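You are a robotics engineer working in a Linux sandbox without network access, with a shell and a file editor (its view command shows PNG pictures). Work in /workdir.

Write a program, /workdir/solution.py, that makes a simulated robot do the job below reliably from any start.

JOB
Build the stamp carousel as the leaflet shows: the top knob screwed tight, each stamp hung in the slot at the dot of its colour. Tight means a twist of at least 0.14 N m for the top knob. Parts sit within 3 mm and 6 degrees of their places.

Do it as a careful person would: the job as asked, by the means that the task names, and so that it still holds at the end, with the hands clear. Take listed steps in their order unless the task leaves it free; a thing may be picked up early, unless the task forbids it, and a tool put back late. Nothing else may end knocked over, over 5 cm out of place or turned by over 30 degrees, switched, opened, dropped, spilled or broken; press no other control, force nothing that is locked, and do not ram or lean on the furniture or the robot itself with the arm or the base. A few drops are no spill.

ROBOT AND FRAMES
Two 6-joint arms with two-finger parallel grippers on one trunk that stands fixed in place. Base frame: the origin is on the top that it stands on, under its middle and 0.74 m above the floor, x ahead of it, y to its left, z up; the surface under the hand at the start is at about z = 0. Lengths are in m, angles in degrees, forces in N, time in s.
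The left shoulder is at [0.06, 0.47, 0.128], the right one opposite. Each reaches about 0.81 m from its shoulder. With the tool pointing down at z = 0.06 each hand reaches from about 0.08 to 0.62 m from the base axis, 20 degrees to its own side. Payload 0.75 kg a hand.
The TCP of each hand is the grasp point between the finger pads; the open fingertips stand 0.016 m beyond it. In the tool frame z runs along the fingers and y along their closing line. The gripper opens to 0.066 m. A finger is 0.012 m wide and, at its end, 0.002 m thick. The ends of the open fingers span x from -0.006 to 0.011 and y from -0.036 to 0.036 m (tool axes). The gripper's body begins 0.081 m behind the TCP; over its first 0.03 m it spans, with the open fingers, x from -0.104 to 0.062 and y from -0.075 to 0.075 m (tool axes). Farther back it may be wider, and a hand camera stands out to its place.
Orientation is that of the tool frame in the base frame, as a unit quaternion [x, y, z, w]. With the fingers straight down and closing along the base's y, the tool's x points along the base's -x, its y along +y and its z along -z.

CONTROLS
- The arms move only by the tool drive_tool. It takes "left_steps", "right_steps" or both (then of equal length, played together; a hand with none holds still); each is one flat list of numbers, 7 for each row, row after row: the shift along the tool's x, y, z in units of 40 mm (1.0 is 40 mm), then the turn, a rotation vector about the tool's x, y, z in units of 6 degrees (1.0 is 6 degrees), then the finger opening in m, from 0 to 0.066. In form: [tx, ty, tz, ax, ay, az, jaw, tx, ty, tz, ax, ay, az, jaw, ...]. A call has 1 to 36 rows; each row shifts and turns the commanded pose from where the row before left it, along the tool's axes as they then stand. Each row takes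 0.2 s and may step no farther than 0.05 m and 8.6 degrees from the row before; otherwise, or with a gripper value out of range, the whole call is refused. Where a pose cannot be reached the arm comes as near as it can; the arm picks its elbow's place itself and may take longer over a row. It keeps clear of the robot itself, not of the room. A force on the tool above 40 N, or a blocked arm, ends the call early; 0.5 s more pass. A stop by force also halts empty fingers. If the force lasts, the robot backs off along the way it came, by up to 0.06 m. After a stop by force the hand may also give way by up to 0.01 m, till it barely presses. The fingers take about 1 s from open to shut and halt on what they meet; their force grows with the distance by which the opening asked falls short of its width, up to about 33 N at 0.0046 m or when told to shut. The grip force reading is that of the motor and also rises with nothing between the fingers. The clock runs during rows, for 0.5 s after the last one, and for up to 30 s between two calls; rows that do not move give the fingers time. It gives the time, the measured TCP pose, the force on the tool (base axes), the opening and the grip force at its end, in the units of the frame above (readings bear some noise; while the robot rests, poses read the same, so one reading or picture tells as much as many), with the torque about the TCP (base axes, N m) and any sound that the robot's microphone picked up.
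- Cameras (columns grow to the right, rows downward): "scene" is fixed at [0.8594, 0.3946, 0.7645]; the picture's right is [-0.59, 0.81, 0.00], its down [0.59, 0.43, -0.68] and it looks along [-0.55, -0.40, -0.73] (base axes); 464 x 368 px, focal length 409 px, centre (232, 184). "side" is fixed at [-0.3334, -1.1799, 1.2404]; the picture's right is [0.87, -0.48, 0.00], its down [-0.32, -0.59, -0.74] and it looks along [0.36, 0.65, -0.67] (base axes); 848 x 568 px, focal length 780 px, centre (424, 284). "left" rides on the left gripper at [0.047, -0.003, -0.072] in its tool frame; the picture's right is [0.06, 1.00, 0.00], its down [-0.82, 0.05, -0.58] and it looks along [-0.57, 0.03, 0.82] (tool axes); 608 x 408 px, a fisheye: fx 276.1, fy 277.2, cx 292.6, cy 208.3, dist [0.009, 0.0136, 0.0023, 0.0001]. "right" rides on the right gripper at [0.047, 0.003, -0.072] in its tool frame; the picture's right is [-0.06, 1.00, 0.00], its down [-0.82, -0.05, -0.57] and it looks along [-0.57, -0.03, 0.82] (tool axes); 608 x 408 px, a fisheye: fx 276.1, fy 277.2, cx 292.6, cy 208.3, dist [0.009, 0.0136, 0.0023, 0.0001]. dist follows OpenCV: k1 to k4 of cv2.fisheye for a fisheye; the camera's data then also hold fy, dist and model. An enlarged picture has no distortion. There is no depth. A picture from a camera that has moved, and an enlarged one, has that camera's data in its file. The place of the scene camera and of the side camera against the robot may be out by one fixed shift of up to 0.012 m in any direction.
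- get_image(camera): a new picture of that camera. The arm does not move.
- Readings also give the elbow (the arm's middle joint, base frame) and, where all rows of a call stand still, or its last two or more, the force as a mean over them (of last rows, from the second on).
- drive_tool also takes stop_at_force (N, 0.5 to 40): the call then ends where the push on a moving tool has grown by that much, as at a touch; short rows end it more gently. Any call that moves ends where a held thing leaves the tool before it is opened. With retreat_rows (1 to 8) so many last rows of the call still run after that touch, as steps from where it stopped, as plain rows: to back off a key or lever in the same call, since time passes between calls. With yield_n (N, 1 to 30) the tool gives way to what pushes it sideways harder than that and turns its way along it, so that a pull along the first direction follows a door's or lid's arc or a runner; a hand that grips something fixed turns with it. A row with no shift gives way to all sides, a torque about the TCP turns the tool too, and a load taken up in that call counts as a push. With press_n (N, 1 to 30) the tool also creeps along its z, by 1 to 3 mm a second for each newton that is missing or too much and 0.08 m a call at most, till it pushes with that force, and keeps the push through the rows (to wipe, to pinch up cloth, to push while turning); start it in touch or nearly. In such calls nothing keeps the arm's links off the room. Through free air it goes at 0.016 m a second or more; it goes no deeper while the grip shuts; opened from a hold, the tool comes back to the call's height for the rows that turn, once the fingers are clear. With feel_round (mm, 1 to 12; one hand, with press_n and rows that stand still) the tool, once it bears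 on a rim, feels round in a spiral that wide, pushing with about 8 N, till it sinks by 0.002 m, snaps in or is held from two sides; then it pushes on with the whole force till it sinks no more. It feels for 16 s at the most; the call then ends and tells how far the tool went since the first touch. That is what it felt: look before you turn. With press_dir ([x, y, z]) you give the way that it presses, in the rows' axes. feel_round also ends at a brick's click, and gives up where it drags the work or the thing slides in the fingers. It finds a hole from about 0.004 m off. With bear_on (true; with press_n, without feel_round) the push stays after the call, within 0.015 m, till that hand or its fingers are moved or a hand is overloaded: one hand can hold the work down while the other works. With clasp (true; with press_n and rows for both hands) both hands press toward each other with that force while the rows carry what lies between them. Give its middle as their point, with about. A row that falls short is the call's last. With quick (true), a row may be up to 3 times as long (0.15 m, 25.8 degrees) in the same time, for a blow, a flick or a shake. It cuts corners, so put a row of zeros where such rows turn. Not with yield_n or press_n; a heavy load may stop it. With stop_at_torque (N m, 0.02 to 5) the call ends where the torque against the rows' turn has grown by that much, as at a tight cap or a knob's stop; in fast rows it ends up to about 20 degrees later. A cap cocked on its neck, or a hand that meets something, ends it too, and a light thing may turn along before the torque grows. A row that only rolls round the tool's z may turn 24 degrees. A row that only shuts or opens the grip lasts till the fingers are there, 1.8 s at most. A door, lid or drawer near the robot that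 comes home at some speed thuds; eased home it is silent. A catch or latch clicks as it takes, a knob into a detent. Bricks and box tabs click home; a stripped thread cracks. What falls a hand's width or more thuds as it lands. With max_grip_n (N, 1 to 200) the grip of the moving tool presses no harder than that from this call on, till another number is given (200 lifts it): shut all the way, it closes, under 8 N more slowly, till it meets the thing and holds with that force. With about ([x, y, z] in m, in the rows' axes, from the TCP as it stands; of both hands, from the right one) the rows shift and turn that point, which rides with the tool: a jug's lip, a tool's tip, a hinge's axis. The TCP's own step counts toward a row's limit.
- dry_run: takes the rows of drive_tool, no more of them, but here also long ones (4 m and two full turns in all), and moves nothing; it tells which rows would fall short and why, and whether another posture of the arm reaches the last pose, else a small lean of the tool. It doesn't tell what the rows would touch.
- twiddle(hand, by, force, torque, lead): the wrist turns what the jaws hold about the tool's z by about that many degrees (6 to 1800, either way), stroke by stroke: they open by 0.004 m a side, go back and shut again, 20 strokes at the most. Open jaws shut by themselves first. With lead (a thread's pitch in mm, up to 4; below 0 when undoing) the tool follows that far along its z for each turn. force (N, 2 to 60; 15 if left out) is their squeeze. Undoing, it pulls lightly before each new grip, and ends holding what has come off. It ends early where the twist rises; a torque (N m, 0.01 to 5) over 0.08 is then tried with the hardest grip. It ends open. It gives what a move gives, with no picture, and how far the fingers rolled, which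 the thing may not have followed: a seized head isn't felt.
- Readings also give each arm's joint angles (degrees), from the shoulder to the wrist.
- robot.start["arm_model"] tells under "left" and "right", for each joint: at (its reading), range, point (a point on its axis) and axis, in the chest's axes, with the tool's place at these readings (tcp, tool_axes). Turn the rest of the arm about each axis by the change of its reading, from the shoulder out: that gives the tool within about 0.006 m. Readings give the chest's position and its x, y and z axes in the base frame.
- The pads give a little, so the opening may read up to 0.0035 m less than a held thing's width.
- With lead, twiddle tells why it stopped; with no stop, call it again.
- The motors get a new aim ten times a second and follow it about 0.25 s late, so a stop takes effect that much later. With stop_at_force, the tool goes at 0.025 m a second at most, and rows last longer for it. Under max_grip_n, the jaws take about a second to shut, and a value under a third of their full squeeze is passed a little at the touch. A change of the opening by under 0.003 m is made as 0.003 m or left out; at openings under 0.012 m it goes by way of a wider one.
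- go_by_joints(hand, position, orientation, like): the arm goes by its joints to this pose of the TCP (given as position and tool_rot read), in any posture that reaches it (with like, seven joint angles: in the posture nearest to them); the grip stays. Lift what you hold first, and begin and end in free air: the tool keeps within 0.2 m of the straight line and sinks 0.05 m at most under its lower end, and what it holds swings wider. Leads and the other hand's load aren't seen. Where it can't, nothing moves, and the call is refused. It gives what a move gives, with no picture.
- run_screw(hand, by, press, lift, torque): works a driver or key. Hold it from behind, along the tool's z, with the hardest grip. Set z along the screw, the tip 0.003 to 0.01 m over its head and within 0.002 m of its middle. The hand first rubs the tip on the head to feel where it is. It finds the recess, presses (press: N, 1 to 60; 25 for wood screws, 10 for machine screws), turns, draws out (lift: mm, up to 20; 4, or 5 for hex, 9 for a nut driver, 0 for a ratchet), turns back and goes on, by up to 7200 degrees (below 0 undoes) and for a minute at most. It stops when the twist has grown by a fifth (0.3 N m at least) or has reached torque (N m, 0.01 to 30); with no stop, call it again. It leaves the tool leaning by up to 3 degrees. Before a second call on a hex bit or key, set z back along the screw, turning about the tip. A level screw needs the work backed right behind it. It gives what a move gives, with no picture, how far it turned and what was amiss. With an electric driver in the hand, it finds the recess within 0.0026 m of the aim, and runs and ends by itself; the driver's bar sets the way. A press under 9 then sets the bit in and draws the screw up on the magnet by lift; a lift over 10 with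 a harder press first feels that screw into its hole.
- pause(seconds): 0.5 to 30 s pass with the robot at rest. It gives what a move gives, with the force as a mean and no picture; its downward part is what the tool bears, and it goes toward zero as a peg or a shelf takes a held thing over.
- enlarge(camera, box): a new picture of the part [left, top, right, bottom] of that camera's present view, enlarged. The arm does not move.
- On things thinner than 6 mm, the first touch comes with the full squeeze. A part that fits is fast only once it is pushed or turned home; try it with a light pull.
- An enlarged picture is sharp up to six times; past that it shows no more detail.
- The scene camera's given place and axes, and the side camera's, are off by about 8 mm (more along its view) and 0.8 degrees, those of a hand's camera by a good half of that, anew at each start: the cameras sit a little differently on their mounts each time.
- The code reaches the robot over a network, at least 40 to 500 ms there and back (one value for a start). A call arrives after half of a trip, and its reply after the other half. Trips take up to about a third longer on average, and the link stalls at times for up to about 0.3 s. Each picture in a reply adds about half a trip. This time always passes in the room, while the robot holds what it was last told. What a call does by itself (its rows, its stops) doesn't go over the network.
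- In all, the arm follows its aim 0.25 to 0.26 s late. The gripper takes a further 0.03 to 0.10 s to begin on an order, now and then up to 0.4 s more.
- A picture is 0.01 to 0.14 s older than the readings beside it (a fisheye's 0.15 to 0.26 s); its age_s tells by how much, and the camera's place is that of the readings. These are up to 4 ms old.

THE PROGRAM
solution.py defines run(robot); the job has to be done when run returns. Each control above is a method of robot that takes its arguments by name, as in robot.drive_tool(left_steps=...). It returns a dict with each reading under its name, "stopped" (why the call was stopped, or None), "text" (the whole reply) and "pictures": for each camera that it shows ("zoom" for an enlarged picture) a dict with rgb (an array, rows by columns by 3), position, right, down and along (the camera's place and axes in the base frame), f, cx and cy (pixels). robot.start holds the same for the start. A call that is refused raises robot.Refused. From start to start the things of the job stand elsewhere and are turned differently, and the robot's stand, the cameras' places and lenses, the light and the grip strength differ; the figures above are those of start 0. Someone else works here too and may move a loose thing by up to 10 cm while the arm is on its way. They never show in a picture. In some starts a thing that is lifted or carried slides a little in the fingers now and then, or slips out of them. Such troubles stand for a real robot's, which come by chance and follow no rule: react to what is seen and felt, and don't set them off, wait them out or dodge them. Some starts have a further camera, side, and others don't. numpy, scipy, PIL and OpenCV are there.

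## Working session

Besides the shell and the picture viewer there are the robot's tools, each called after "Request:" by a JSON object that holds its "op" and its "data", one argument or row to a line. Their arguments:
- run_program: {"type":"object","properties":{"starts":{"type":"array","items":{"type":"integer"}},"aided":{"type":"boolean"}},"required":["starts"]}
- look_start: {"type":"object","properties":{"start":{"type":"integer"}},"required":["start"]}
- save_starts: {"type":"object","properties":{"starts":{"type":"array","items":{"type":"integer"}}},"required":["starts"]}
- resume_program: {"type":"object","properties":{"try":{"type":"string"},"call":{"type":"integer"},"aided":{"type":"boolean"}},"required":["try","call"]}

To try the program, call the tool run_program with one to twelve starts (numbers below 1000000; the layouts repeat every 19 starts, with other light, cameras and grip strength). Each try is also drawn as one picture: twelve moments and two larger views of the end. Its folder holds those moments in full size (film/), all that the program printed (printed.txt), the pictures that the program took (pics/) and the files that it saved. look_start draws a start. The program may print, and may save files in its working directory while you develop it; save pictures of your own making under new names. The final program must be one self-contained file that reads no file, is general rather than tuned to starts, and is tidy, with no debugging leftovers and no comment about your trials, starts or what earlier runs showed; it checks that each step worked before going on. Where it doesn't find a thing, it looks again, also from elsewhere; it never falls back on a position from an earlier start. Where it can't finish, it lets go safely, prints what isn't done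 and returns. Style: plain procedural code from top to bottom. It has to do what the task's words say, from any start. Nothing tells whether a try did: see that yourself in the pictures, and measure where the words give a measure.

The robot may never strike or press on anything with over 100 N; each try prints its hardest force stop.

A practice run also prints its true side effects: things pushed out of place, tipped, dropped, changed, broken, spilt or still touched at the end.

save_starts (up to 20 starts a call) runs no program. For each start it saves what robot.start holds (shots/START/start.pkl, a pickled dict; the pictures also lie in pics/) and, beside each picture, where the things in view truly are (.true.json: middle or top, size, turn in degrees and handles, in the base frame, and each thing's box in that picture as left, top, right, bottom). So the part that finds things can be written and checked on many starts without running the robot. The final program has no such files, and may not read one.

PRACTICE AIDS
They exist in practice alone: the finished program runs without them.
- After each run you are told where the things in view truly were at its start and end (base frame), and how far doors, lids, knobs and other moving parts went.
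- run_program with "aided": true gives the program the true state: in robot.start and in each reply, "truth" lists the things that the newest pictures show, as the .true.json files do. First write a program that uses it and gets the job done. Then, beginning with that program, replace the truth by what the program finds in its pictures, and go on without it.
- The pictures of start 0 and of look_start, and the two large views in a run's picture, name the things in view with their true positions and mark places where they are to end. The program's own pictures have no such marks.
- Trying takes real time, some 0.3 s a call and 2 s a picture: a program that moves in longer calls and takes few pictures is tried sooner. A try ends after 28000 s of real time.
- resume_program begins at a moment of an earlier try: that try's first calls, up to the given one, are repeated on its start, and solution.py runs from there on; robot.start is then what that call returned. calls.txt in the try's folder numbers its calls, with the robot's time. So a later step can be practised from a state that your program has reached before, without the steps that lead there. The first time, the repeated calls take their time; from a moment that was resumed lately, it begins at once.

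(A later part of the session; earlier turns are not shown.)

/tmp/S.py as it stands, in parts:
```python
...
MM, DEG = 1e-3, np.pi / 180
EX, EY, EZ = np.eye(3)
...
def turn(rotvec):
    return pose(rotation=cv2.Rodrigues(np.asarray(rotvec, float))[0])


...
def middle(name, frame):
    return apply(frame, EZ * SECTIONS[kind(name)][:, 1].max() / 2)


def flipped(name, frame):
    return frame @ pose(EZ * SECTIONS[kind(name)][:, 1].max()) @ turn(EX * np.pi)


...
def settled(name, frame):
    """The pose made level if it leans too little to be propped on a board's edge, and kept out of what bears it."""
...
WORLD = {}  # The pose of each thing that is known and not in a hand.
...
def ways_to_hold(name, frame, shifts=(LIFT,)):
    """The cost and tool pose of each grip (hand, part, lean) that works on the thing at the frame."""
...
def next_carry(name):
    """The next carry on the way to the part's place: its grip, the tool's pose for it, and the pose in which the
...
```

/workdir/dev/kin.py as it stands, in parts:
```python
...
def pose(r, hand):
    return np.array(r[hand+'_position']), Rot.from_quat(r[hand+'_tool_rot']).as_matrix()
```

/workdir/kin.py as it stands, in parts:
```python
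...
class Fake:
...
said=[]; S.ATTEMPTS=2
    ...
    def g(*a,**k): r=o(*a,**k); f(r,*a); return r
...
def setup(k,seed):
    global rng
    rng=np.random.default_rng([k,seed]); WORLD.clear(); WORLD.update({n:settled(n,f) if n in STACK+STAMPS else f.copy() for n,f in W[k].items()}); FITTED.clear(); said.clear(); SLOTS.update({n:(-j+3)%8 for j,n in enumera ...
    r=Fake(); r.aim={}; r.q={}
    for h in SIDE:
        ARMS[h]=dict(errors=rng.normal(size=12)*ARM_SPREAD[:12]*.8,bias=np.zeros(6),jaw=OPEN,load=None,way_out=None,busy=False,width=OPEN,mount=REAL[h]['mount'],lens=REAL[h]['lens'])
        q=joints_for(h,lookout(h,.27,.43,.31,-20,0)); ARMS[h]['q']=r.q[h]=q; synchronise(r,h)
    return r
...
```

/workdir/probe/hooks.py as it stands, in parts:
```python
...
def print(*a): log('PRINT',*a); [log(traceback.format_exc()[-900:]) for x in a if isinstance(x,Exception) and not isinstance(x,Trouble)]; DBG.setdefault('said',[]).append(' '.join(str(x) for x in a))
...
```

View /workdir/runs/039_start228/film.png

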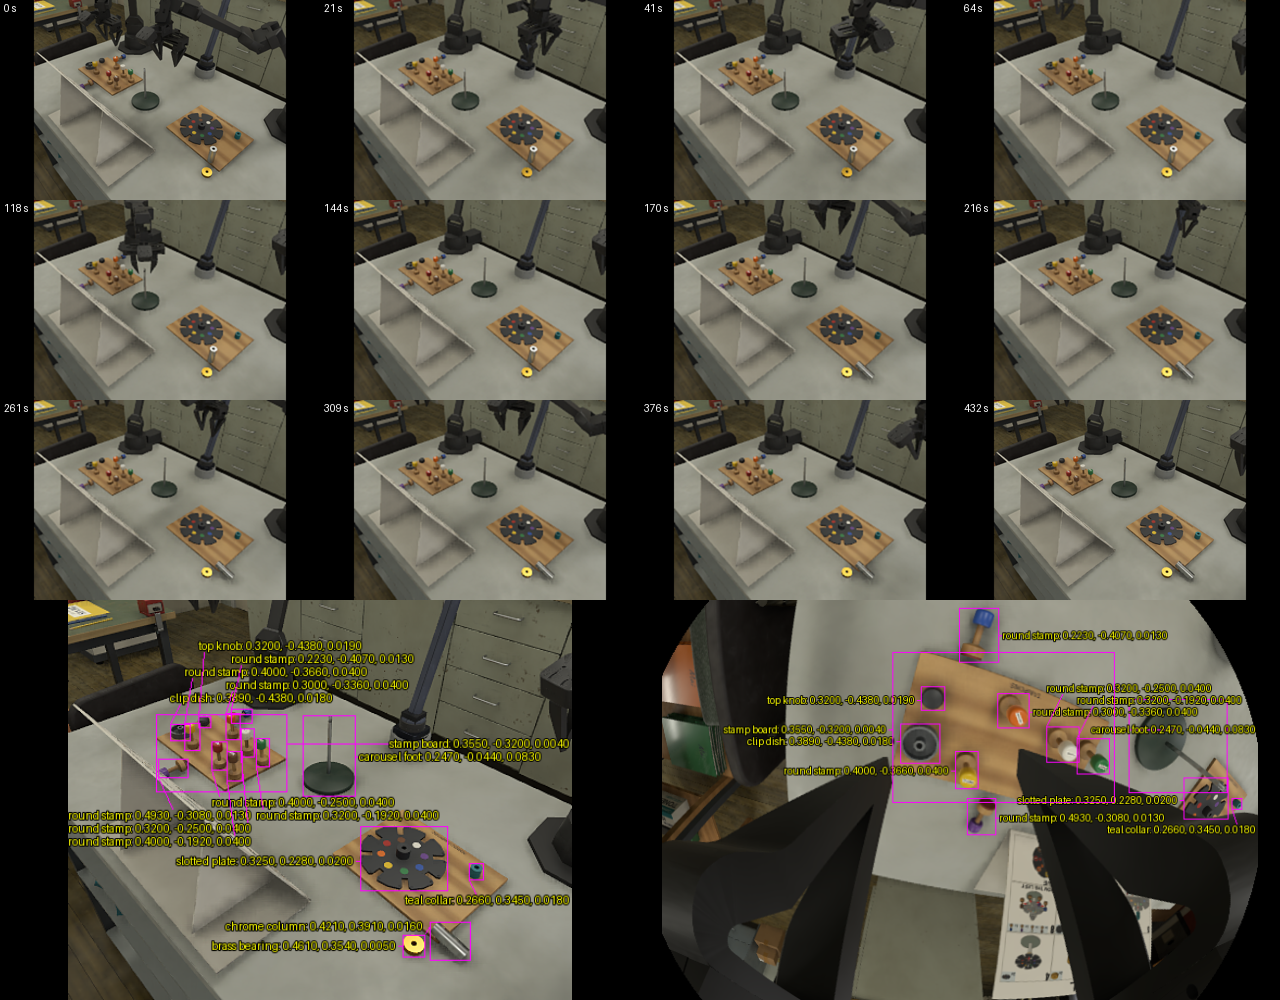

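```bash
cd /workdir && cp solution.py dev/solution_039.py && ls runs/039_start228 runs/039_start228/pics | head -120 && cut -c1-170 runs/039_start228/calls.txt | sed -n 40,90p
```

```text
runs/039_start228:
calls.txt
film
film.png
pics
printed.txt
solution.py

runs/039_start228/pics:
000_left.json
000_left.png
000_right.json
000_right.png
000_scene.json
000_scene.png
000_side.json
000_side.png
010_left.json
010_left.png
012_left.json
012_left.png
015_left.json
015_left.png
017_left.json
017_left.png
020_left.json
020_left.png
024_left.json
024_left.png
027_left.json
027_left.png
031_right.json
031_right.png
033_right.json
033_right.png
036_right.json
036_right.png
038_right.json
038_right.png
041_right.json
041_right.png
045_right.json
045_right.png
048_right.json
048_right.png
052_right.json
052_right.png
054_right.json
054_right.png
065_right.json
065_right.png
069_zoom.json
069_zoom.png
071_zoom.json
071_zoom.png
083_left.json
083_left.png
085_left.json
085_left.png
087_left.json
087_left.png
090_left.json
090_left.png
093_left.json
093_left.png
096_left.json
096_left.png
100_left.json
100_left.png
102_left.json
102_left.png
104_left.json
104_left.png
106_left.json
106_left.png
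109_left.json
109_left.png
112_left.json
112_left.png
115_left.json
115_left.png
119_left.json
119_left.png
121_left.json
121_left.png
123_left.json
123_left.png
125_left.json
125_left.png
127_left.json
127_left.png
131_left.json
131_left.png
133_left.json
133_left.png
137_left.json
137_left.png
140_left.json
140_left.png
142_left.json
142_left.png
144_left.json
144_left.png
148_left.json
148_left.png
150_left.json
150_left.png
154_left.json
154_left.png
156_left.json
156_left.png
158_left.json
158_left.png
160_left.json
160_left.png
162_left.json
162_left.png
166_left.json
166_left.png
168_left.json
40 118.0 s get_image
41 120.2 s drive_tool
42 120.3 s get_image
43 121.9 s drive_tool
44 123.1 s drive_tool
45 125.0 s drive_tool
46 126.8 s drive_tool
47 132.4 s drive_tool
48 133.8 s drive_tool
49 135.5 s drive_tool
50 137.3 s drive_tool
51 137.4 s get_image
52 144.1 s drive_tool
53 148.6 s drive_tool
54 148.7 s enlarge
55 150.8 s drive_tool
56 151.0 s enlarge
57 152.5 s drive_tool
58 153.8 s drive_tool
59 155.2 s drive_tool
60 157.4 s drive_tool
61 159.3 s drive_tool
62 161.1 s drive_tool
63 165.6 s drive_tool
64 169.6 s drive_tool
65 169.8 s get_image
66 173.1 s drive_tool
67 173.3 s get_image
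68 176.8 s drive_tool
69 176.9 s get_image
70 180.8 s drive_tool
71 180.9 s get_image
72 188.9 s drive_tool
73 190.1 s drive_tool
74 190.2 s get_image
75 194.2 s drive_tool
76 194.3 s get_image
77 200.0 s drive_tool
78 215.8 s drive_tool
79 216.0 s get_image
80 219.3 s drive_tool
81 219.4 s get_image
82 223.0 s drive_tool
83 223.1 s get_image
84 225.2 s drive_tool
85 225.4 s get_image
86 229.5 s drive_tool
87 229.6 s get_image
88 237.6 s drive_tool
89 238.4 s drive_tool
90 238.5 s get_image
```

```bash
cd /workdir && cat mk.py && cat kin.py && ls dev probe && cat probe/p4* | head -150
```

```text
"""mk.py probe [run_dir call]: builds solution.py from src + hooks + probe, with the saved state for a resume"""
import sys,glob,pickle,base64
s=''.join(open(f).read() for f in sorted(glob.glob('src/*.py')))+open('probe/hooks.py').read()
blob=None
if len(sys.argv)>2:
    st=pickle.load(open(f'runs/{sys.argv[2]}/states.pkl','rb')); n=int(sys.argv[3])
    if n in st: state=st[n]
    else:
        r=[v for v in (v for f in glob.glob(f'runs/{sys.argv[2]}/views*.pkl') for v in pickle.load(open(f,'rb'))) if v['call']==n][0]
        arms=dict(st[max(k for k in st if k<=n)][0]); arms.update(r.get('arms',{})); arms[r['hand']]=r['arm']; state=arms,r['world'],r['fitted'],r['slots']
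    blob=(base64.b64encode(pickle.dumps(state)).decode(),n)
s+=f'RESUME={blob!r}\n'+open(f'probe/{sys.argv[1]}.py').read()
open('solution.py','w').write(s); compile(s,'solution.py','exec')
"""kin.py layouts seed [v]: runs the job on a fake robot with stubbed vision"""
import os; os.environ['OMP_NUM_THREADS']='1'; os.environ['OPENBLAS_NUM_THREADS']='1'
from dev.lib import *
import S,traceback
V=len(sys.argv)>3
class Fake:
    class Refused(Exception): pass
    def __init__(s): s.t=0; s.n=0
    def reply(s,h,q,stopped=None):
        a=ARMS[h]; T=links(h,q)[2]; s.n+=1
        w=a['jaw'] if a['jaw'] else 2*GRIPS[a['part']][1]-.0025
        return {'stopped':stopped,h+'_position':T[:3,3],h+'_tool_rot':Rotation.from_matrix(T[:3,:3]).as_quat(),h+'_joint angles':np.insert(q/DEG,2,0),h+'_gripper_width':w,h+'_torque':[0,0,.3],h+'_wrist_force':[0,0,0]}
    def drive_tool(s,left_steps=None,right_steps=None,**o):
        h='left' if left_steps else 'right'; rows=np.reshape(left_steps or right_steps,(-1,7)); assert len(rows)<=36; s.t+=.2*len(rows)+.7
        for r in rows:
            assert np.linalg.norm(r[:3])*.04<=.05 and (np.linalg.norm(r[3:6])*6<=8.6 or not r[:5].any() and abs(r[5])<=4),r
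            s.aim[h]=s.aim[h]@nudge(np.eye(4),np.r_[r[:3]*.04,r[3:6]*6*DEG])
        stop=None
        if 'stop_at_torque' in o:
            WORLD['knob'][2,3]-=.001
            if WORLD['knob'][2,3]<.1555: stop='torque'
        return s.land(h,stop)
    def land(s,h,stop=None):
        o=ideal_joints(h,s.aim[h]); q=o+sag(h,o)-ARMS[h]['bias']; q=np.clip(s.q[h],q-FRICTION_LAG,q+FRICTION_LAG)+rng.normal(size=6)*.05*DEG; s.q[h]=q
        return s.reply(h,q,stop)
    def go_by_joints(s,hand,position,orientation,like): s.aim[hand]=pose(position,Rotation.from_quat(orientation).as_matrix()); return s.land(hand)
said=[]; S.ATTEMPTS=2
def wrap(n,f):
    o=getattr(S,n)
    def g(*a,**k): r=o(*a,**k); f(r,*a); return r
    setattr(S,n,g)
def jig(f,t,r): return nudge(f,np.r_[rng.normal(size=3)*t*MM,rng.normal(size=3)*r*DEG])
S.look=lambda robot,hand: dict(hand=hand,camera=tool_now(hand)); S.look_closely=lambda robot,hand,*a: dict(hand=hand,camera=tool_now(hand))
S.without=lambda v,n,o=S.without: o(v,n) if 'clear' in v else v; S.fit=lambda name,g,*a: jig(g,.15,.1); S.edge_support=lambda *a:(.9,1); S.quality=lambda *a:.9; S.evidence=lambda *a:1
S.fit_plate=lambda g,v: g; S.refine=lambda n,g,*a:(.9,jig(g,.15,0)); S.seen_on_carousel=lambda n,v: place_of(n)@turn(EZ*rng.uniform(0,7)*(n=='plate')); S.review=lambda v,n: n in WORLD; S.recognised=lambda *a: True
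S.print=lambda *a: said.append('!'+' '.join(traceback.format_exc()[-400:] if isinstance(x,Exception) and not isinstance(x,Trouble) else str(x) for x in a).replace('Trying again: ',''))
def carry(r,name):
    (h,part,lean),tool,rest=r
    said.append(f"{name}:{h[0]}{lean/DEG:.0f}"+'N'*(part=='neck')+('' if rest is None else '>%s%d,%d'%('U' if rest[2,2]>.5 else 'L',rest[0,3]*100,rest[1,3]*100)))
wrap('next_carry',carry)
def grabbed(r,robot,name,grip,tool): a=ARMS[grip[0]]; a['held']=nudge(a['held'],np.r_[rng.normal(size=3)*[.7,0,.7]*MM,0,rng.normal()*.3*DEG,0])
wrap('grasp',grabbed)
def tight(r,*a): WORLD['plate']=WORLD['plate']@turn(-EZ*rng.uniform(0,40)*DEG)
wrap('tighten',tight)
def why(robot,hand,goal):
    p=route(hand,goal)
    if p is None:
        q=joints_for(hand,goal); sp=carried_spheres(hand)
        said.append('!goal %s q%s %s start %s'%((goal[:3,3]/MM).round(),None if q is None else (q/DEG).round(),None if q is None else {n:round(float(g)/MM,1) for n in ['']+list(WORLD) for g in [room(hand,q,sp,[n] if n else [])] if g<.009 and (not n or g<room(hand,q,sp,[]))},(ARMS[hand]['q']/DEG).round()))
        pickle.dump((ARMS,WORLD,FITTED,SLOTS,hand,goal),open('/tmp/fail.pkl','wb'))
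    run_path(robot,hand,p,True)
S.travel=why
wrap('enter_slot',lambda r,robot,h,slot: V and said.append('@%.0f'%(np.arctan2(*place_of(slot)[1::-1,0])/DEG)))
wrap('turn_plate',lambda r,robot,h,a: V and said.append('%+.0f'%(a/DEG)))
REAL=list(pickle.load(open('runs/037_start195/states.pkl','rb')).values())[0][0]
W=pickle.load(open('worlds.pkl','rb'))
W[4]=list(pickle.load(open('runs/037_start194/states.pkl','rb')).values())[0][1]
def setup(k,seed):
    global rng
    rng=np.random.default_rng([k,seed]); WORLD.clear(); WORLD.update({n:settled(n,f) if n in STACK+STAMPS else f.copy() for n,f in W[k].items()}); FITTED.clear(); said.clear(); SLOTS.update({n:(-j+3)%8 for j,n in enumerate(STAMPS)})
    r=Fake(); r.aim={}; r.q={}
    for h in SIDE:
        ARMS[h]=dict(errors=rng.normal(size=12)*ARM_SPREAD[:12]*.8,bias=np.zeros(6),jaw=OPEN,load=None,way_out=None,busy=False,width=OPEN,mount=REAL[h]['mount'],lens=REAL[h]['lens'])
        q=joints_for(h,lookout(h,.27,.43,.31,-20,0)); ARMS[h]['q']=r.q[h]=q; synchronise(r,h)
    return r
if __name__=='__main__':
  for k in (sorted(W) if sys.argv[1]=='all' else sorted(W)[int(sys.argv[1][1])::2] if sys.argv[1][0]=='h' else map(int,sys.argv[1].split(','))):
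    for seed in map(int,sys.argv[2].split(',')):
        r=setup(k,seed); t0=time.time(); S.raise_hands=S.survey=lambda robot: None
        try: S.run(r)
        except Exception: said.append('!'+traceback.format_exc()[-500:])
        out=[s for s in said if V or s[0]=='!' or '>' in s]; out=[s for i,s in enumerate(out) if V or s not in out[:i]]
        print(k,seed,'t=%d calls=%d cpu=%d'%(r.t,r.n,time.time()-t0),WORLD['foot'][:2,3]*100,' '.join(out)[:900],flush=True)
dev:
ed.py
kin.py
lib.py
mv.py
solution_039.py
vis.py

probe:
hooks.py
p1.py
p2.py
p3.py
p4.py
p5.py
p6.py
p7.py
survey.py
ATTEMPTS=4
_run=run
def run(robot):
    try: _run(Spy(robot)); finish()
    except Exception as e: finish(e)
```

```bash
cd /workdir && cat probe/hooks.py dev/lib.py dev/ed.py probe/p7.py; cat t42.py
```

```text
import pickle, time, traceback
DBG=dict(views=[],n=0,truth=None,verbose=True,states={})
_mv=make_view
def make_view(hand,picture):
    v=_mv(hand,picture); a=ARMS[hand]; DBG['view']=v
    DBG['views'].append(dict(hand=hand,pic=dict(picture,rgb=cv2.imencode('.jpg',picture['rgb'],[cv2.IMWRITE_JPEG_QUALITY,96,cv2.IMWRITE_JPEG_SAMPLING_FACTOR,cv2.IMWRITE_JPEG_SAMPLING_FACTOR_444])[1]),arm={k:(x.copy() if hasattr(x,'copy') else x) for k,x in a.items()},arms={h:dict(b) for h,b in ARMS.items()},world=dict(WORLD),fitted=list(FITTED),slots=dict(SLOTS),call=DBG['n'],truth=DBG['truth']))
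    return v
class Spy:
    def __init__(s,r): s.r=r; s.start=r.start; s.Refused=r.Refused
    def __getattr__(s,k):
        def f(**kw):
            DBG['n']+=1; out=getattr(s.r,k)(**kw)
            if 'left_position' in out: DBG['last']=out
            if out.get('truth'): DBG['truth']=out['truth']
            if out.get('stopped'): log('STOPPED',k,out['stopped'][:150])
            if 'feel_round' in kw or k in('twiddle','go_by_joints') and DBG.get('job'):
                log(k,'t=%.0f'%out['clock'],[l for l in out['text'].split('\n') if not l.startswith(('left_','right_','chest','clock','stopped')) and 'joints allow' not in l],force(kw.get('hand') or ('left' if 'left_steps' in kw else 'right')))
            for l in out['text'].split('\n'):
                head=''.join(c for c in l[:24] if c.isalpha())[:14]
                if any(w in l.lower() for w in ('sound','heard','thud','crack','click','microphone')): log('SOUND',l[:120])
                elif head not in SEEN and not l.startswith(('left_','right_','chest','clock')): SEEN.add(head); log('TEXT',l[:120])
            return out
        return f
LOG=[]; T0=time.time(); SEEN=set()
def log(*a): LOG.append('%d '%DBG['n']+' '.join(str(x) for x in a))
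def mark(tag):
    import copy; DBG['states'][DBG['n']]=copy.deepcopy((ARMS,WORLD,FITTED,SLOTS)); log('=====',tag,'t=%.0f'%DBG.get('last',{}).get('clock',0),'cpu=%.0f wall=%.0f'%(time.process_time(),time.time()-T0))
def dump():
    [pickle.dump(DBG['views'][k:k+100],open('views%d.pkl'%(k//100),'wb')) for k in range(0,len(DBG['views']),100)]; pickle.dump(DBG['states'],open('states.pkl','wb')); open('log.txt','w').write('\n'.join(LOG)+'\n')
def fmt(v,n=1): return '['+' '.join(f'{x:.{n}f}' for x in v)+']'
def d6(d): return fmt(d[:3]/MM)+fmt(d[3:]/DEG)
def tru(word): return [(t['centre'],t['tilt'],t['yaw']) for t in DBG['truth'] or [] if word in t['name']]
def force(h): r=DBG['last']; return fmt(r[h+'_wrist_force'],0)+f" w{r[h+'_gripper_width']*1e3:.1f} g{r[h+'_finger_force']:.0f}"
def wrap(fname,after=None,before=None):
    orig=globals()[fname]
    def f(*a,**k):
        pre=before(*a,**k) if before else None
        out=orig(*a,**k)
        if after: after(out,pre,*a,**k)
        return out
    globals()[fname]=f
wrap('slide',lambda out,pre,robot,h,goal,*a,**k: log('  slide',h[0],fmt(goal[:3,3]/MM,0),'short',d6(out),force(h)))
wrap('measure_load',lambda out,pre,robot,h: log('  load',ARMS[h]['load'],d6(np.r_[ARMS[h]['held'][:3,3]-pre[:3,3],difference(pre,ARMS[h]['held'])[3:]]),out,'sup %.2f'%edge_support(dict(DBG['view'],camera=ARMS[h]['mount']),ARMS[h]['load'],ARMS[h]['held'])[0]),lambda robot,h: ARMS[h]['held'])
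wrap('edge_support',lambda out,*a,**k: DBG.update(sup=out[0]))
wrap('refine',lambda out,pre,name,guess,views: len(views)==1 and DBG.get('job') and log('  refine',name,'q %.2f'%out[0],fmt((middle(name,out[1])-middle(name,guess))/MM) if kind(name) in SECTIONS else '',fmt(np.cross(guess[:3,2],out[1][:3,2])/DEG)))
wrap('locate_carousel',lambda out,pre,*a: log('  carousel',None if out is None else fmt((out[:3,3]-pre[:3,3])/MM)+' tilt'+fmt(out[:2,2]/DEG)+' yaw %.1f'%(difference(pre,out)[5]/DEG),'sup %.2f'%DBG['sup']),lambda *a: WORLD[base_part()])
wrap('find_rod',lambda out,pre,*a: log('  rod',fmt(out/MM),'moved',fmt((out-pre[:3,3]-EZ*ROD_TIP)/MM),'sup %.2f'%DBG['sup']),lambda *a: WORLD['foot'])
wrap('next_carry',lambda out,pre,name: log(' carry',name,out[0][:2],'lean %.0f'%(out[0][2]/DEG),'from',fmt(middle(name,WORLD[name])/MM,0),fmt(WORLD[name][:3,2],2),'rest',None if out[2] is None else fmt(middle(name,out[2])/MM,0)+fmt(out[2][:3,2],2)))
wrap('survey',lambda out,*a: (DBG.update(job=True),log('survey missing',[n for n in SEARCH_ORDER if n not in WORLD],[int(v) for v in SLOTS.values()])))
def restore(blob,n):
    import base64
    a,w,f,s=pickle.loads(base64.b64decode(blob)); ARMS.update(a); [b.setdefault('support',1) for b in a.values()]; WORLD.update(w); FITTED.extend(f); SLOTS.update(s); DBG.update(n=n,job=True)
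wrap('set_jaw',lambda out,pre,robot,h,o,**k: log('  jaw %.0f'%(o/MM),force(h)))
wrap('roll',lambda out,pre,robot,h,angle,*a,**k: log('  roll %.0f'%(angle/DEG),'q6 %.0f'%(ARMS[h]['q'][5]/DEG),'tz %.2f'%out[h+'_torque'][2],force(h)))
wrap('find_knob',lambda out,pre,*a: log('  knob',fmt(WORLD['knob'][:3,3]/MM),'sup %.2f'%DBG['sup'],tru('knob'),tru('foot')))
def finish(e=None):
    if e is not None: log(repr(e) if isinstance(e,Trouble) else traceback.format_exc()[-900:]); _print(repr(e))
    mark('end'); dump(); _print(' | '.join(DBG.get('said',[]))[:600])
_print=print
def print(*a): log('PRINT',*a); [log(traceback.format_exc()[-900:]) for x in a if isinstance(x,Exception) and not isinstance(x,Trouble)]; DBG.setdefault('said',[]).append(' '.join(str(x) for x in a))
wrap('carry_out',lambda *a: None,lambda robot,name: mark(name))
wrap('note_part',lambda out,pre,name,views: log('  noted',name,name in FITTED,DBG.get('miss'),'sup %.2f'%DBG['sup']))
wrap('seen_on_carousel',lambda out,pre,name,views: DBG.update(miss=None if out is None else fmt((apply(out,EZ*HEAD_UNDERSIDE*(name in STAMPS))-apply(place_of(name),EZ*HEAD_UNDERSIDE*(name in STAMPS)))@place_of(name)[:3,:3]/MM)))
wrap('review',lambda out,pre,*a: log('  review',out,'missing',[n for n in SEARCH_ORDER if n not in WORLD]))
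wrap('next_turn',lambda out,pre,h,name,held,*a: a or log(' turn',name,out[1],'@%.0f'%(np.arctan2(*place_of(out[1])[1::-1,0])/DEG),'%+.0f'%(out[2]/DEG)))
wrap('look_in_slot',lambda out,pre,robot,h,slot: log('  in slot',fmt((inverse(place_of(slot))@frame_of(ARMS[h]['load'])@pose(EZ*HEAD_UNDERSIDE))[:3,3]/MM-[0,0,44]),'slip',fmt((ARMS[h]['held']-pre)[:3,3]/MM)),lambda robot,h,slot: ARMS[h]['held'])
import sys,pickle,glob,time,importlib,types
import numpy as np, cv2
sys.path.insert(0,'/workdir')
from mont import mont
np.set_printoptions(precision=2,suppress=True,linewidth=200)
src=''.join(open(f).read() for f in sorted(glob.glob('/workdir/src/*.py')))
open('/tmp/S.py','w').write(src); sys.path.insert(0,'/tmp')
import S
from S import *
def load(d):
    L=pickle.load(open(d+'/log.pkl','rb')); ARMS.clear(); views=[]; fingers={}; truth={}
    for l in L:
        h=l['hand']
        if h not in ARMS: ARMS[h]=dict(errors=np.zeros(12),given_mount=l['given'],mount=l['given'],load=None)
        ARMS[h].update(q=l['q'],width=l['w']); v=make_view(h,l['pic']); v['truth']=l['truth']
        for t in l['truth'] or []: truth[t['name']+(str(t['centre']) if t['name']=='round stamp' else '')]=t
        if l['kind']=='fingers': fingers[h]=v
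        else: views.append(v)
    return views,fingers,list(truth.values())
def draw(view,items,scale=1,mask=False,gain=1.3):
    im=np.clip(view['rgb']*gain,0,255).astype(np.uint8)
    if mask: im[view['clear']<.5,0]=110
    im=cv2.resize(im,None,fx=scale,fy=scale,interpolation=cv2.INTER_CUBIC)
    for name,frame in items:
        for u in shown_edges(view,name,frame)[1]:
            cv2.circle(im,tuple(int(round(v*16)) for v in (u+.5)*scale-.5),10,(255,0,255),-1,cv2.LINE_AA,4)
    return im
def loadcal(d):
    V,F,T=load(d); C=pickle.load(open(d+'/cal.pkl','rb'))
    for h in SIDE: ARMS[h]['errors'],ARMS[h]['mount']=C[h]
    for v in V: place_camera(v)
    return V,T
def kindof(t): return {'round stamp':'stamp','carousel parts board':'parts board','stamp board':'stamp board'}.get(t['name'],t['name'].split()[-1])
def trueframe(t):
    k=kindof(t); R=Rotation.from_euler('xz',[t['tilt'],t['yaw']],degrees=True).as_matrix()
    if k in BOARDS or k=='leaflet': return pose((*t['centre'][:2],0))@turn(EZ*(t['yaw']+90)*DEG)
    return pose(t['centre'],R)@pose(-EZ*t['size'][2]/2)
def crop(view,name,frame,half=30,scale=4,plain=False):
    u=np.clip(project(view,middle(name,frame)[None])[0].astype(int),half,np.array(view['rgb'].shape[1::-1])-half)
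    return draw(view,[] if plain else [(name,frame)],scale)[(u[1]-half)*scale:(u[1]+half)*scale,(u[0]-half)*scale:(u[0]+half)*scale]
def rundir(d): return [x for x in sorted(glob.glob('/workdir/runs/*')) if d in x][-1]
_V={}
def views_of(d):
    d=rundir(d)
    if d not in _V: _V[d]=[v for f in sorted(glob.glob(d+'/views*.pkl')) for v in pickle.load(open(f,'rb'))]
    return _V[d]
def enter(r):
    ARMS.update({h:dict(a) for h,a in r['arms'].items()}); ARMS[r['hand']]=dict(r['arm']); WORLD.clear(); WORLD.update(r['world']); FITTED[:]=r['fitted']; SLOTS.update(r['slots'])
    v=make_view(r['hand'],dict(r['pic'],rgb=cv2.imdecode(r['pic']['rgb'],1))); v['call']=r['call']; v['truth']=r['truth']; return v
def state(d,call): return enter([v for v in views_of(d) if v['call']<=call][-1])
def survey_of(d,upto=None):
    """the survey's views with the final calibration, WORLD as after the survey, and the truth"""
    st=pickle.load(open(rundir(d)+'/states.pkl','rb')); n=min(st); rs=[r for r in views_of(d) if r['call']<=n]; T={}
    vs=[enter(r) for r in rs]
    for v in vs:
        for t in v['truth'] or []: T[t['name']+(str(t['centre']) if t['name']=='round stamp' else '')]=t
    a,w,f,s=st[n]; ARMS.update(a); WORLD.clear(); WORLD.update(w); FITTED[:]=f; SLOTS.update(s)
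    for v in vs: place_camera(v)
    return vs,list(T.values())
def near_crops(vs,point,items=(),n=4,half=34,scale=4):
    point=np.array(point,float); out=[]
    for v in sorted(vs,key=lambda v:np.linalg.norm(v['camera'][:3,3]-point)):
        u=project(v,point[None])
        if sample(v['clear'],u)[0]>.5 and len(out)<n:
            u=np.clip(u[0].astype(int),half,np.array(v['rgb'].shape[1::-1])-half)
            out.append(draw(v,items,scale)[(u[1]-half)*scale:(u[1]+half)*scale,(u[0]-half)*scale:(u[0]+half)*scale])
    return np.hstack(out+[np.zeros_like(out[0])]*(n-len(out)))
def surveys(sel=None):
    for d in sorted(glob.glob('/workdir/runs/*/views0.pkl')):
        d=d.split('/')[-2]
        if views_of(d)[0]['call']<20 and (not sel or d.split('start')[1] in sel): yield (d,*survey_of(d))
        _V.clear()
def sub(f,a,b):
    f='/workdir/src/'+f; s=open(f).read(); assert s.count(a)==1,(f,a,s.count(a)); open(f,'w').write(s.replace(a,b))
def cut(f,a,b,new):
    f='/workdir/src/'+f; s=open(f).read(); i=s.index(a); j=s.index(b,i+1) if b else len(s); open(f,'w').write(s[:i]+new+s[j:])
ATTEMPTS=5
_run=run; DROP=[]
def dropper(hand,pre,robot,name):
    if name in DROP:
        DROP.remove(name); rng=DBG['rng']
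        slide(robot,hand,raised(hand,tool_now(hand),tool_now(hand)[2,3]+rng.uniform(.005,.045)))
        log('DROPPING',name,fmt(frame_of(name)[:3,3]/MM,0))
        set_jaw(robot,hand,min(.066,2*GRIPS[ARMS[hand]['part']][1]+.005))
        slide(robot,hand,raised(hand,tool_now(hand),tool_now(hand)[2,3]+.03)); set_jaw(robot,hand,0.0)
        raise Trouble('dropped '+name)
wrap('bring',dropper)
def run(robot):
    rng=DBG['rng']=np.random.default_rng(int(abs(robot.start['left_position'][0])*1e4+abs(robot.start['right_position'][1])*1e8))
    DROP.extend([*rng.choice(STACK,2,replace=False),rng.choice(STAMPS)])
    try: _run(Spy(robot)); finish()
    except Exception as e: finish(e)
"""t42.py run call[:name] ... : draws views with the load or the named things"""
from dev.lib import *
ims=[]
for a in sys.argv[2:]:
    k,*names=a.split(':'); v=state(sys.argv[1],int(k)); h=v['hand']
    items=[(n,frame_of('foot' if n=='tip' else n)) for n in names or [ARMS[h]['load']] if n and n not in('-','all')]
    if names==['all']: items=list(WORLD.items())
    print(v['call'],h,ARMS[h]['load'],[round(edge_support(v,*i)[0],2) for i in items])
    ims.append(draw(v,items))
H=500 if len(ims)<3 else 380
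cv2.imwrite('/tmp/a.png',np.hstack([cv2.resize(i,(i.shape[1]*H//i.shape[0],H)) for i in ims])[...,::-1])
```

```bash
cd /workdir && cat > t80.py <<'E'
import sys; sys.argv=sys.argv[:1]
from kin import *
import kin
r=setup(0,0)
for n in ['foot','column','bearing','parts board','plate']: print(n,WORLD[n][:3,3]/MM)
WORLD['foot']=pose((.247,-.044,0))
for hd in (75,81,90):
  for slope in (0,7,14):
    f=pose((.421,.391,.016))@turn(EZ*hd*DEG)@turn(EY*(90+slope)*DEG)@pose(-EZ*.03)
    WORLD['column']=settled('column',f)
    w=ways_to_hold('column',WORLD['column']); w2=ways_to_hold('column',flipped('column',WORLD['column']))
    print(hd,slope,middle('column',WORLD['column'])/MM,[(g[0][0],round(g[2]/DEG),round(c[0],1)) for g,c in w.items()],[(g[0][0],round(g[2]/DEG),round(c[0],1)) for g,c in w2.items()])
    try: S.next_carry('column'); print(said[-1])
    except Trouble as e: print(e)
E
python t80.py; python - <<'E'
import cv2,numpy as np,glob
fs=sorted(glob.glob('/workdir/runs/039_start228/pics/*.png'))
print([f.split('/')[-1] for f in fs if 'zoom' in f])
ims=[cv2.imread(f) for f in fs if 83<=int(f.split('/')[-1][:3])<=96]
print(len(ims))
cv2.imwrite('/tmp/a.png',np.vstack([np.hstack(ims[:3]),np.hstack(ims[3:6])]))
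E
```

```text
foot [359.67 -41.47   0.17]
column [413.1  335.22   7.52]
bearing [457.1  352.25   0.  ]
parts board [316.31 259.55  -0.27]
plate [319.83 226.28   9.56]
75 0 [421. 391.  19.] [('l', 28, np.float64(0.6)), ('l', -42, np.float64(0.0)), ('l', 42, np.float64(0.4)), ('l', -55, np.float64(0.0)), ('l', 55, np.float64(0.3)), ('l', -70, np.float64(0.1)), ('l', 70, np.float64(0.1)), ('l', -90, np.float64(0.1)), ('l', 90, np.float64(0.1)), ('l', -107, np.float64(0.1)), ('l', 107, np.float64(0.1)), ('l', -125, np.float64(0.1)), ('l', 125, np.float64(0.1)), ('l', -138, np.float64(0.3))] [('l', 42, np.float64(0.7)), ('l', -55, np.float64(0.4)), ('l', 55, np.float64(0.4)), ('l', -70, np.float64(0.2)), ('l', 70, np.float64(0.2)), ('l', -90, np.float64(0.1)), ('l', 90, np.float64(0.1)), ('l', -107, np.float64(0.1)), ('l', 107, np.float64(0.1)), ('l', -125, np.float64(0.2)), ('l', 125, np.float64(0.0)), ('l', -138, np.float64(0.4)), ('l', 138, np.float64(0.1))]
column:l-42
75 7 [421. 391.  16.] [('l', 42, np.float64(0.5)), ('l', -55, np.float64(0.0)), ('l', 55, np.float64(0.3)), ('l', -70, np.float64(0.0)), ('l', 70, np.float64(0.2)), ('l', -90, np.float64(0.1)), ('l', 90, np.float64(0.1)), ('l', -107, np.float64(0.1)), ('l', 107, np.float64(0.1)), ('l', -125, np.float64(0.1)), ('l', 125, np.float64(0.1)), ('l', -138, np.float64(0.3)), ('l', 138, np.float64(0.6))] [('l', 42, np.float64(0.5)), ('l', -55, np.float64(0.2)), ('l', 55, np.float64(0.3)), ('l', -70, np.float64(0.2)), ('l', 70, np.float64(0.2)), ('l', -90, np.float64(0.1)), ('l', 90, np.float64(0.1)), ('l', -107, np.float64(0.1)), ('l', 107, np.float64(0.1)), ('l', -125, np.float64(0.3)), ('l', 125, np.float64(0.0)), ('l', -138, np.float64(0.5))]
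column:l42
75 14 [421.   391.    17.93] [('l', 55, np.float64(0.7)), ('l', -70, np.float64(0.0)), ('l', 70, np.float64(0.3)), ('l', -90, np.float64(0.1)), ('l', 90, np.float64(0.1)), ('l', -107, np.float64(0.1)), ('l', 107, np.float64(0.1)), ('l', -125, np.float64(0.1)), ('l', 125, np.float64(0.1)), ('l', -138, np.float64(0.1)), ('l', 138, np.float64(0.1))] [('l', 28, np.float64(0.4)), ('l', -42, np.float64(0.1)), ('l', 42, np.float64(0.2)), ('l', -55, np.float64(0.1)), ('l', 55, np.float64(0.1)), ('l', -70, np.float64(0.1)), ('l', 70, np.float64(0.1)), ('l', -90, np.float64(0.1)), ('l', 90, np.float64(0.1)), ('l', -107, np.float64(0.1)), ('l', 107, np.float64(0.1)), ('l', -125, np.float64(0.3)), ('l', 125, np.float64(0.0)), ('l', -138, np.float64(0.6))]
column:l-42
81 0 [421. 391.  19.] [('l', 28, np.float64(0.6)), ('l', -42, np.float64(0.0)), ('l', 42, np.float64(0.4)), ('l', -55, np.float64(0.0)), ('l', 55, np.float64(0.2)), ('l', -70, np.float64(0.1)), ('l', 70, np.float64(0.1)), ('l', -90, np.float64(0.1)), ('l', 90, np.float64(0.1)), ('l', -107, np.float64(0.1)), ('l', 107, np.float64(0.1)), ('l', -125, np.float64(0.2)), ('l', 125, np.float64(0.0)), ('l', -138, np.float64(0.3))] [('l', 42, np.float64(1.0)), ('l', -55, np.float64(0.7)), ('l', 55, np.float64(0.6)), ('l', -70, np.float64(0.4)), ('l', 70, np.float64(0.4)), ('l', -90, np.float64(0.1)), ('l', 90, np.float64(0.1)), ('l', -107, np.float64(0.1)), ('l', 107, np.float64(0.1)), ('l', -125, np.float64(0.1)), ('l', 125, np.float64(0.1)), ('l', -138, np.float64(0.4)), ('l', 138, np.float64(0.1))]
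column:l-42
81 7 [421. 391.  16.] [('l', 42, np.float64(0.5)), ('l', -55, np.float64(0.0)), ('l', 55, np.float64(0.3)), ('l', -70, np.float64(0.1)), ('l', 70, np.float64(0.1)), ('l', -90, np.float64(0.1)), ('l', 90, np.float64(0.1)), ('l', -107, np.float64(0.1)), ('l', 107, np.float64(0.1)), ('l', -125, np.float64(0.1)), ('l', 125, np.float64(0.1)), ('l', -138, np.float64(0.3)), ('l', 138, np.float64(0.4))] [('l', 28, np.float64(1.2)), ('l', 42, np.float64(0.8)), ('l', -55, np.float64(0.4)), ('l', 55, np.float64(0.5)), ('l', -70, np.float64(0.4)), ('l', 70, np.float64(0.4)), ('l', -90, np.float64(0.1)), ('l', 90, np.float64(0.1)), ('l', -107, np.float64(0.1)), ('l', 107, np.float64(0.1)), ('l', -125, np.float64(0.3)), ('l', 125, np.float64(0.1)), ('l', -138, np.float64(0.5))]
column:l42
81 14 [421.   391.    17.93] [('l', 55, np.float64(0.7)), ('l', -70, np.float64(0.0)), ('l', 70, np.float64(0.2)), ('l', -90, np.float64(0.1)), ('l', 90, np.float64(0.1)), ('l', -107, np.float64(0.1)), ('l', 107, np.float64(0.1)), ('l', -125, np.float64(0.1)), ('l', 125, np.float64(0.1)), ('l', -138, np.float64(0.2)), ('l', 138, np.float64(0.0))] [('l', 28, np.float64(0.6)), ('l', -42, np.float64(0.1)), ('l', 42, np.float64(0.4)), ('l', -55, np.float64(0.2)), ('l', 55, np.float64(0.2)), ('l', -70, np.float64(0.2)), ('l', 70, np.float64(0.2)), ('l', -90, np.float64(0.1)), ('l', 90, np.float64(0.1)), ('l', -107, np.float64(0.1)), ('l', 107, np.float64(0.1)), ('l', -125, np.float64(0.3)), ('l', 125, np.float64(0.1)), ('l', -138, np.float64(0.6))]
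column:l-42
90 0 [421. 391.  16.] [('l', 28, np.float64(1.4)), ('l', 42, np.float64(0.3)), ('l', -55, np.float64(0.1)), ('l', 55, np.float64(0.1)), ('l', -70, np.float64(0.1)), ('l', 70, np.float64(0.1)), ('l', -90, np.float64(0.1)), ('l', 90, np.float64(0.1)), ('l', -107, np.float64(0.1)), ('l', 107, np.float64(0.1)), ('l', -125, np.float64(0.3)), ('l', 125, np.float64(0.0)), ('l', -138, np.float64(0.4))] [('l', -90, np.float64(0.1)), ('l', 90, np.float64(0.1)), ('l', -107, np.float64(0.1)), ('l', 107, np.float64(0.1)), ('l', -125, np.float64(0.2)), ('l', 125, np.float64(0.1)), ('l', -138, np.float64(0.7)), ('l', 138, np.float64(0.4))]
column:l42
90 7 [421. 391.  16.] [('l', 42, np.float64(0.5)), ('l', -55, np.float64(0.0)), ('l', 55, np.float64(0.3)), ('l', -70, np.float64(0.1)), ('l', 70, np.float64(0.1)), ('l', -90, np.float64(0.1)), ('l', 90, np.float64(0.1)), ('l', -107, np.float64(0.1)), ('l', 107, np.float64(0.1)), ('l', -125, np.float64(0.2)), ('l', 125, np.float64(0.0)), ('l', -138, np.float64(0.3)), ('l', 138, np.float64(0.3))] [('l', 28, np.float64(1.4)), ('l', -42, np.float64(0.5)), ('l', 42, np.float64(1.0)), ('l', -55, np.float64(0.6)), ('l', 55, np.float64(0.9)), ('l', -70, np.float64(0.7)), ('l', 70, np.float64(0.8)), ('l', -90, np.float64(0.1)), ('l', 90, np.float64(0.1)), ('l', -107, np.float64(0.1)), ('l', 107, np.float64(0.1)), ('l', -125, np.float64(0.2)), ('l', 125, np.float64(0.1)), ('l', -138, np.float64(0.7))]
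column:l-42
90 14 [421.   391.    17.93] [('l', 55, np.float64(0.6)), ('l', -70, np.float64(0.1)), ('l', 70, np.float64(0.1)), ('l', -90, np.float64(0.1)), ('l', 90, np.float64(0.1)), ('l', -107, np.float64(0.1)), ('l', 107, np.float64(0.1)), ('l', -125, np.float64(0.1)), ('l', 125, np.float64(0.1)), ('l', -138, np.float64(0.3)), ('l', 138, np.float64(0.0))] [('l', 15, np.float64(0.9)), ('l', 28, np.float64(0.8)), ('l', -42, np.float64(0.2)), ('l', 42, np.float64(0.6)), ('l', -55, np.float64(0.2)), ('l', 55, np.float64(0.4)), ('l', -70, np.float64(0.2)), ('l', 70, np.float64(0.3)), ('l', -90, np.float64(0.1)), ('l', 90, np.float64(0.1)), ('l', -107, np.float64(0.1)), ('l', 107, np.float64(0.1)), ('l', -125, np.float64(0.3)), ('l', 125, np.float64(0.2)), ('l', -138, np.float64(0.8))]
column:l-42
['069_zoom.png', '071_zoom.png']
6
```

Request:
{"op": "save_starts", "data": {
  "starts": [228,229,230,234]
}}

```text
shots/228: start.pkl, pics/000_scene.true.json, pics/000_right.true.json, pics/000_left.true.json, pics/000_side.true.json
shots/229: start.pkl, pics/000_scene.true.json, pics/000_right.true.json, pics/000_left.true.json, pics/000_side.true.json
shots/230: start.pkl, pics/000_scene.true.json, pics/000_right.true.json, pics/000_left.true.json, pics/000_side.true.json
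shots/234: start.pkl, pics/000_scene.true.json, pics/000_right.true.json, pics/000_left.true.json, pics/000_side.true.json
```

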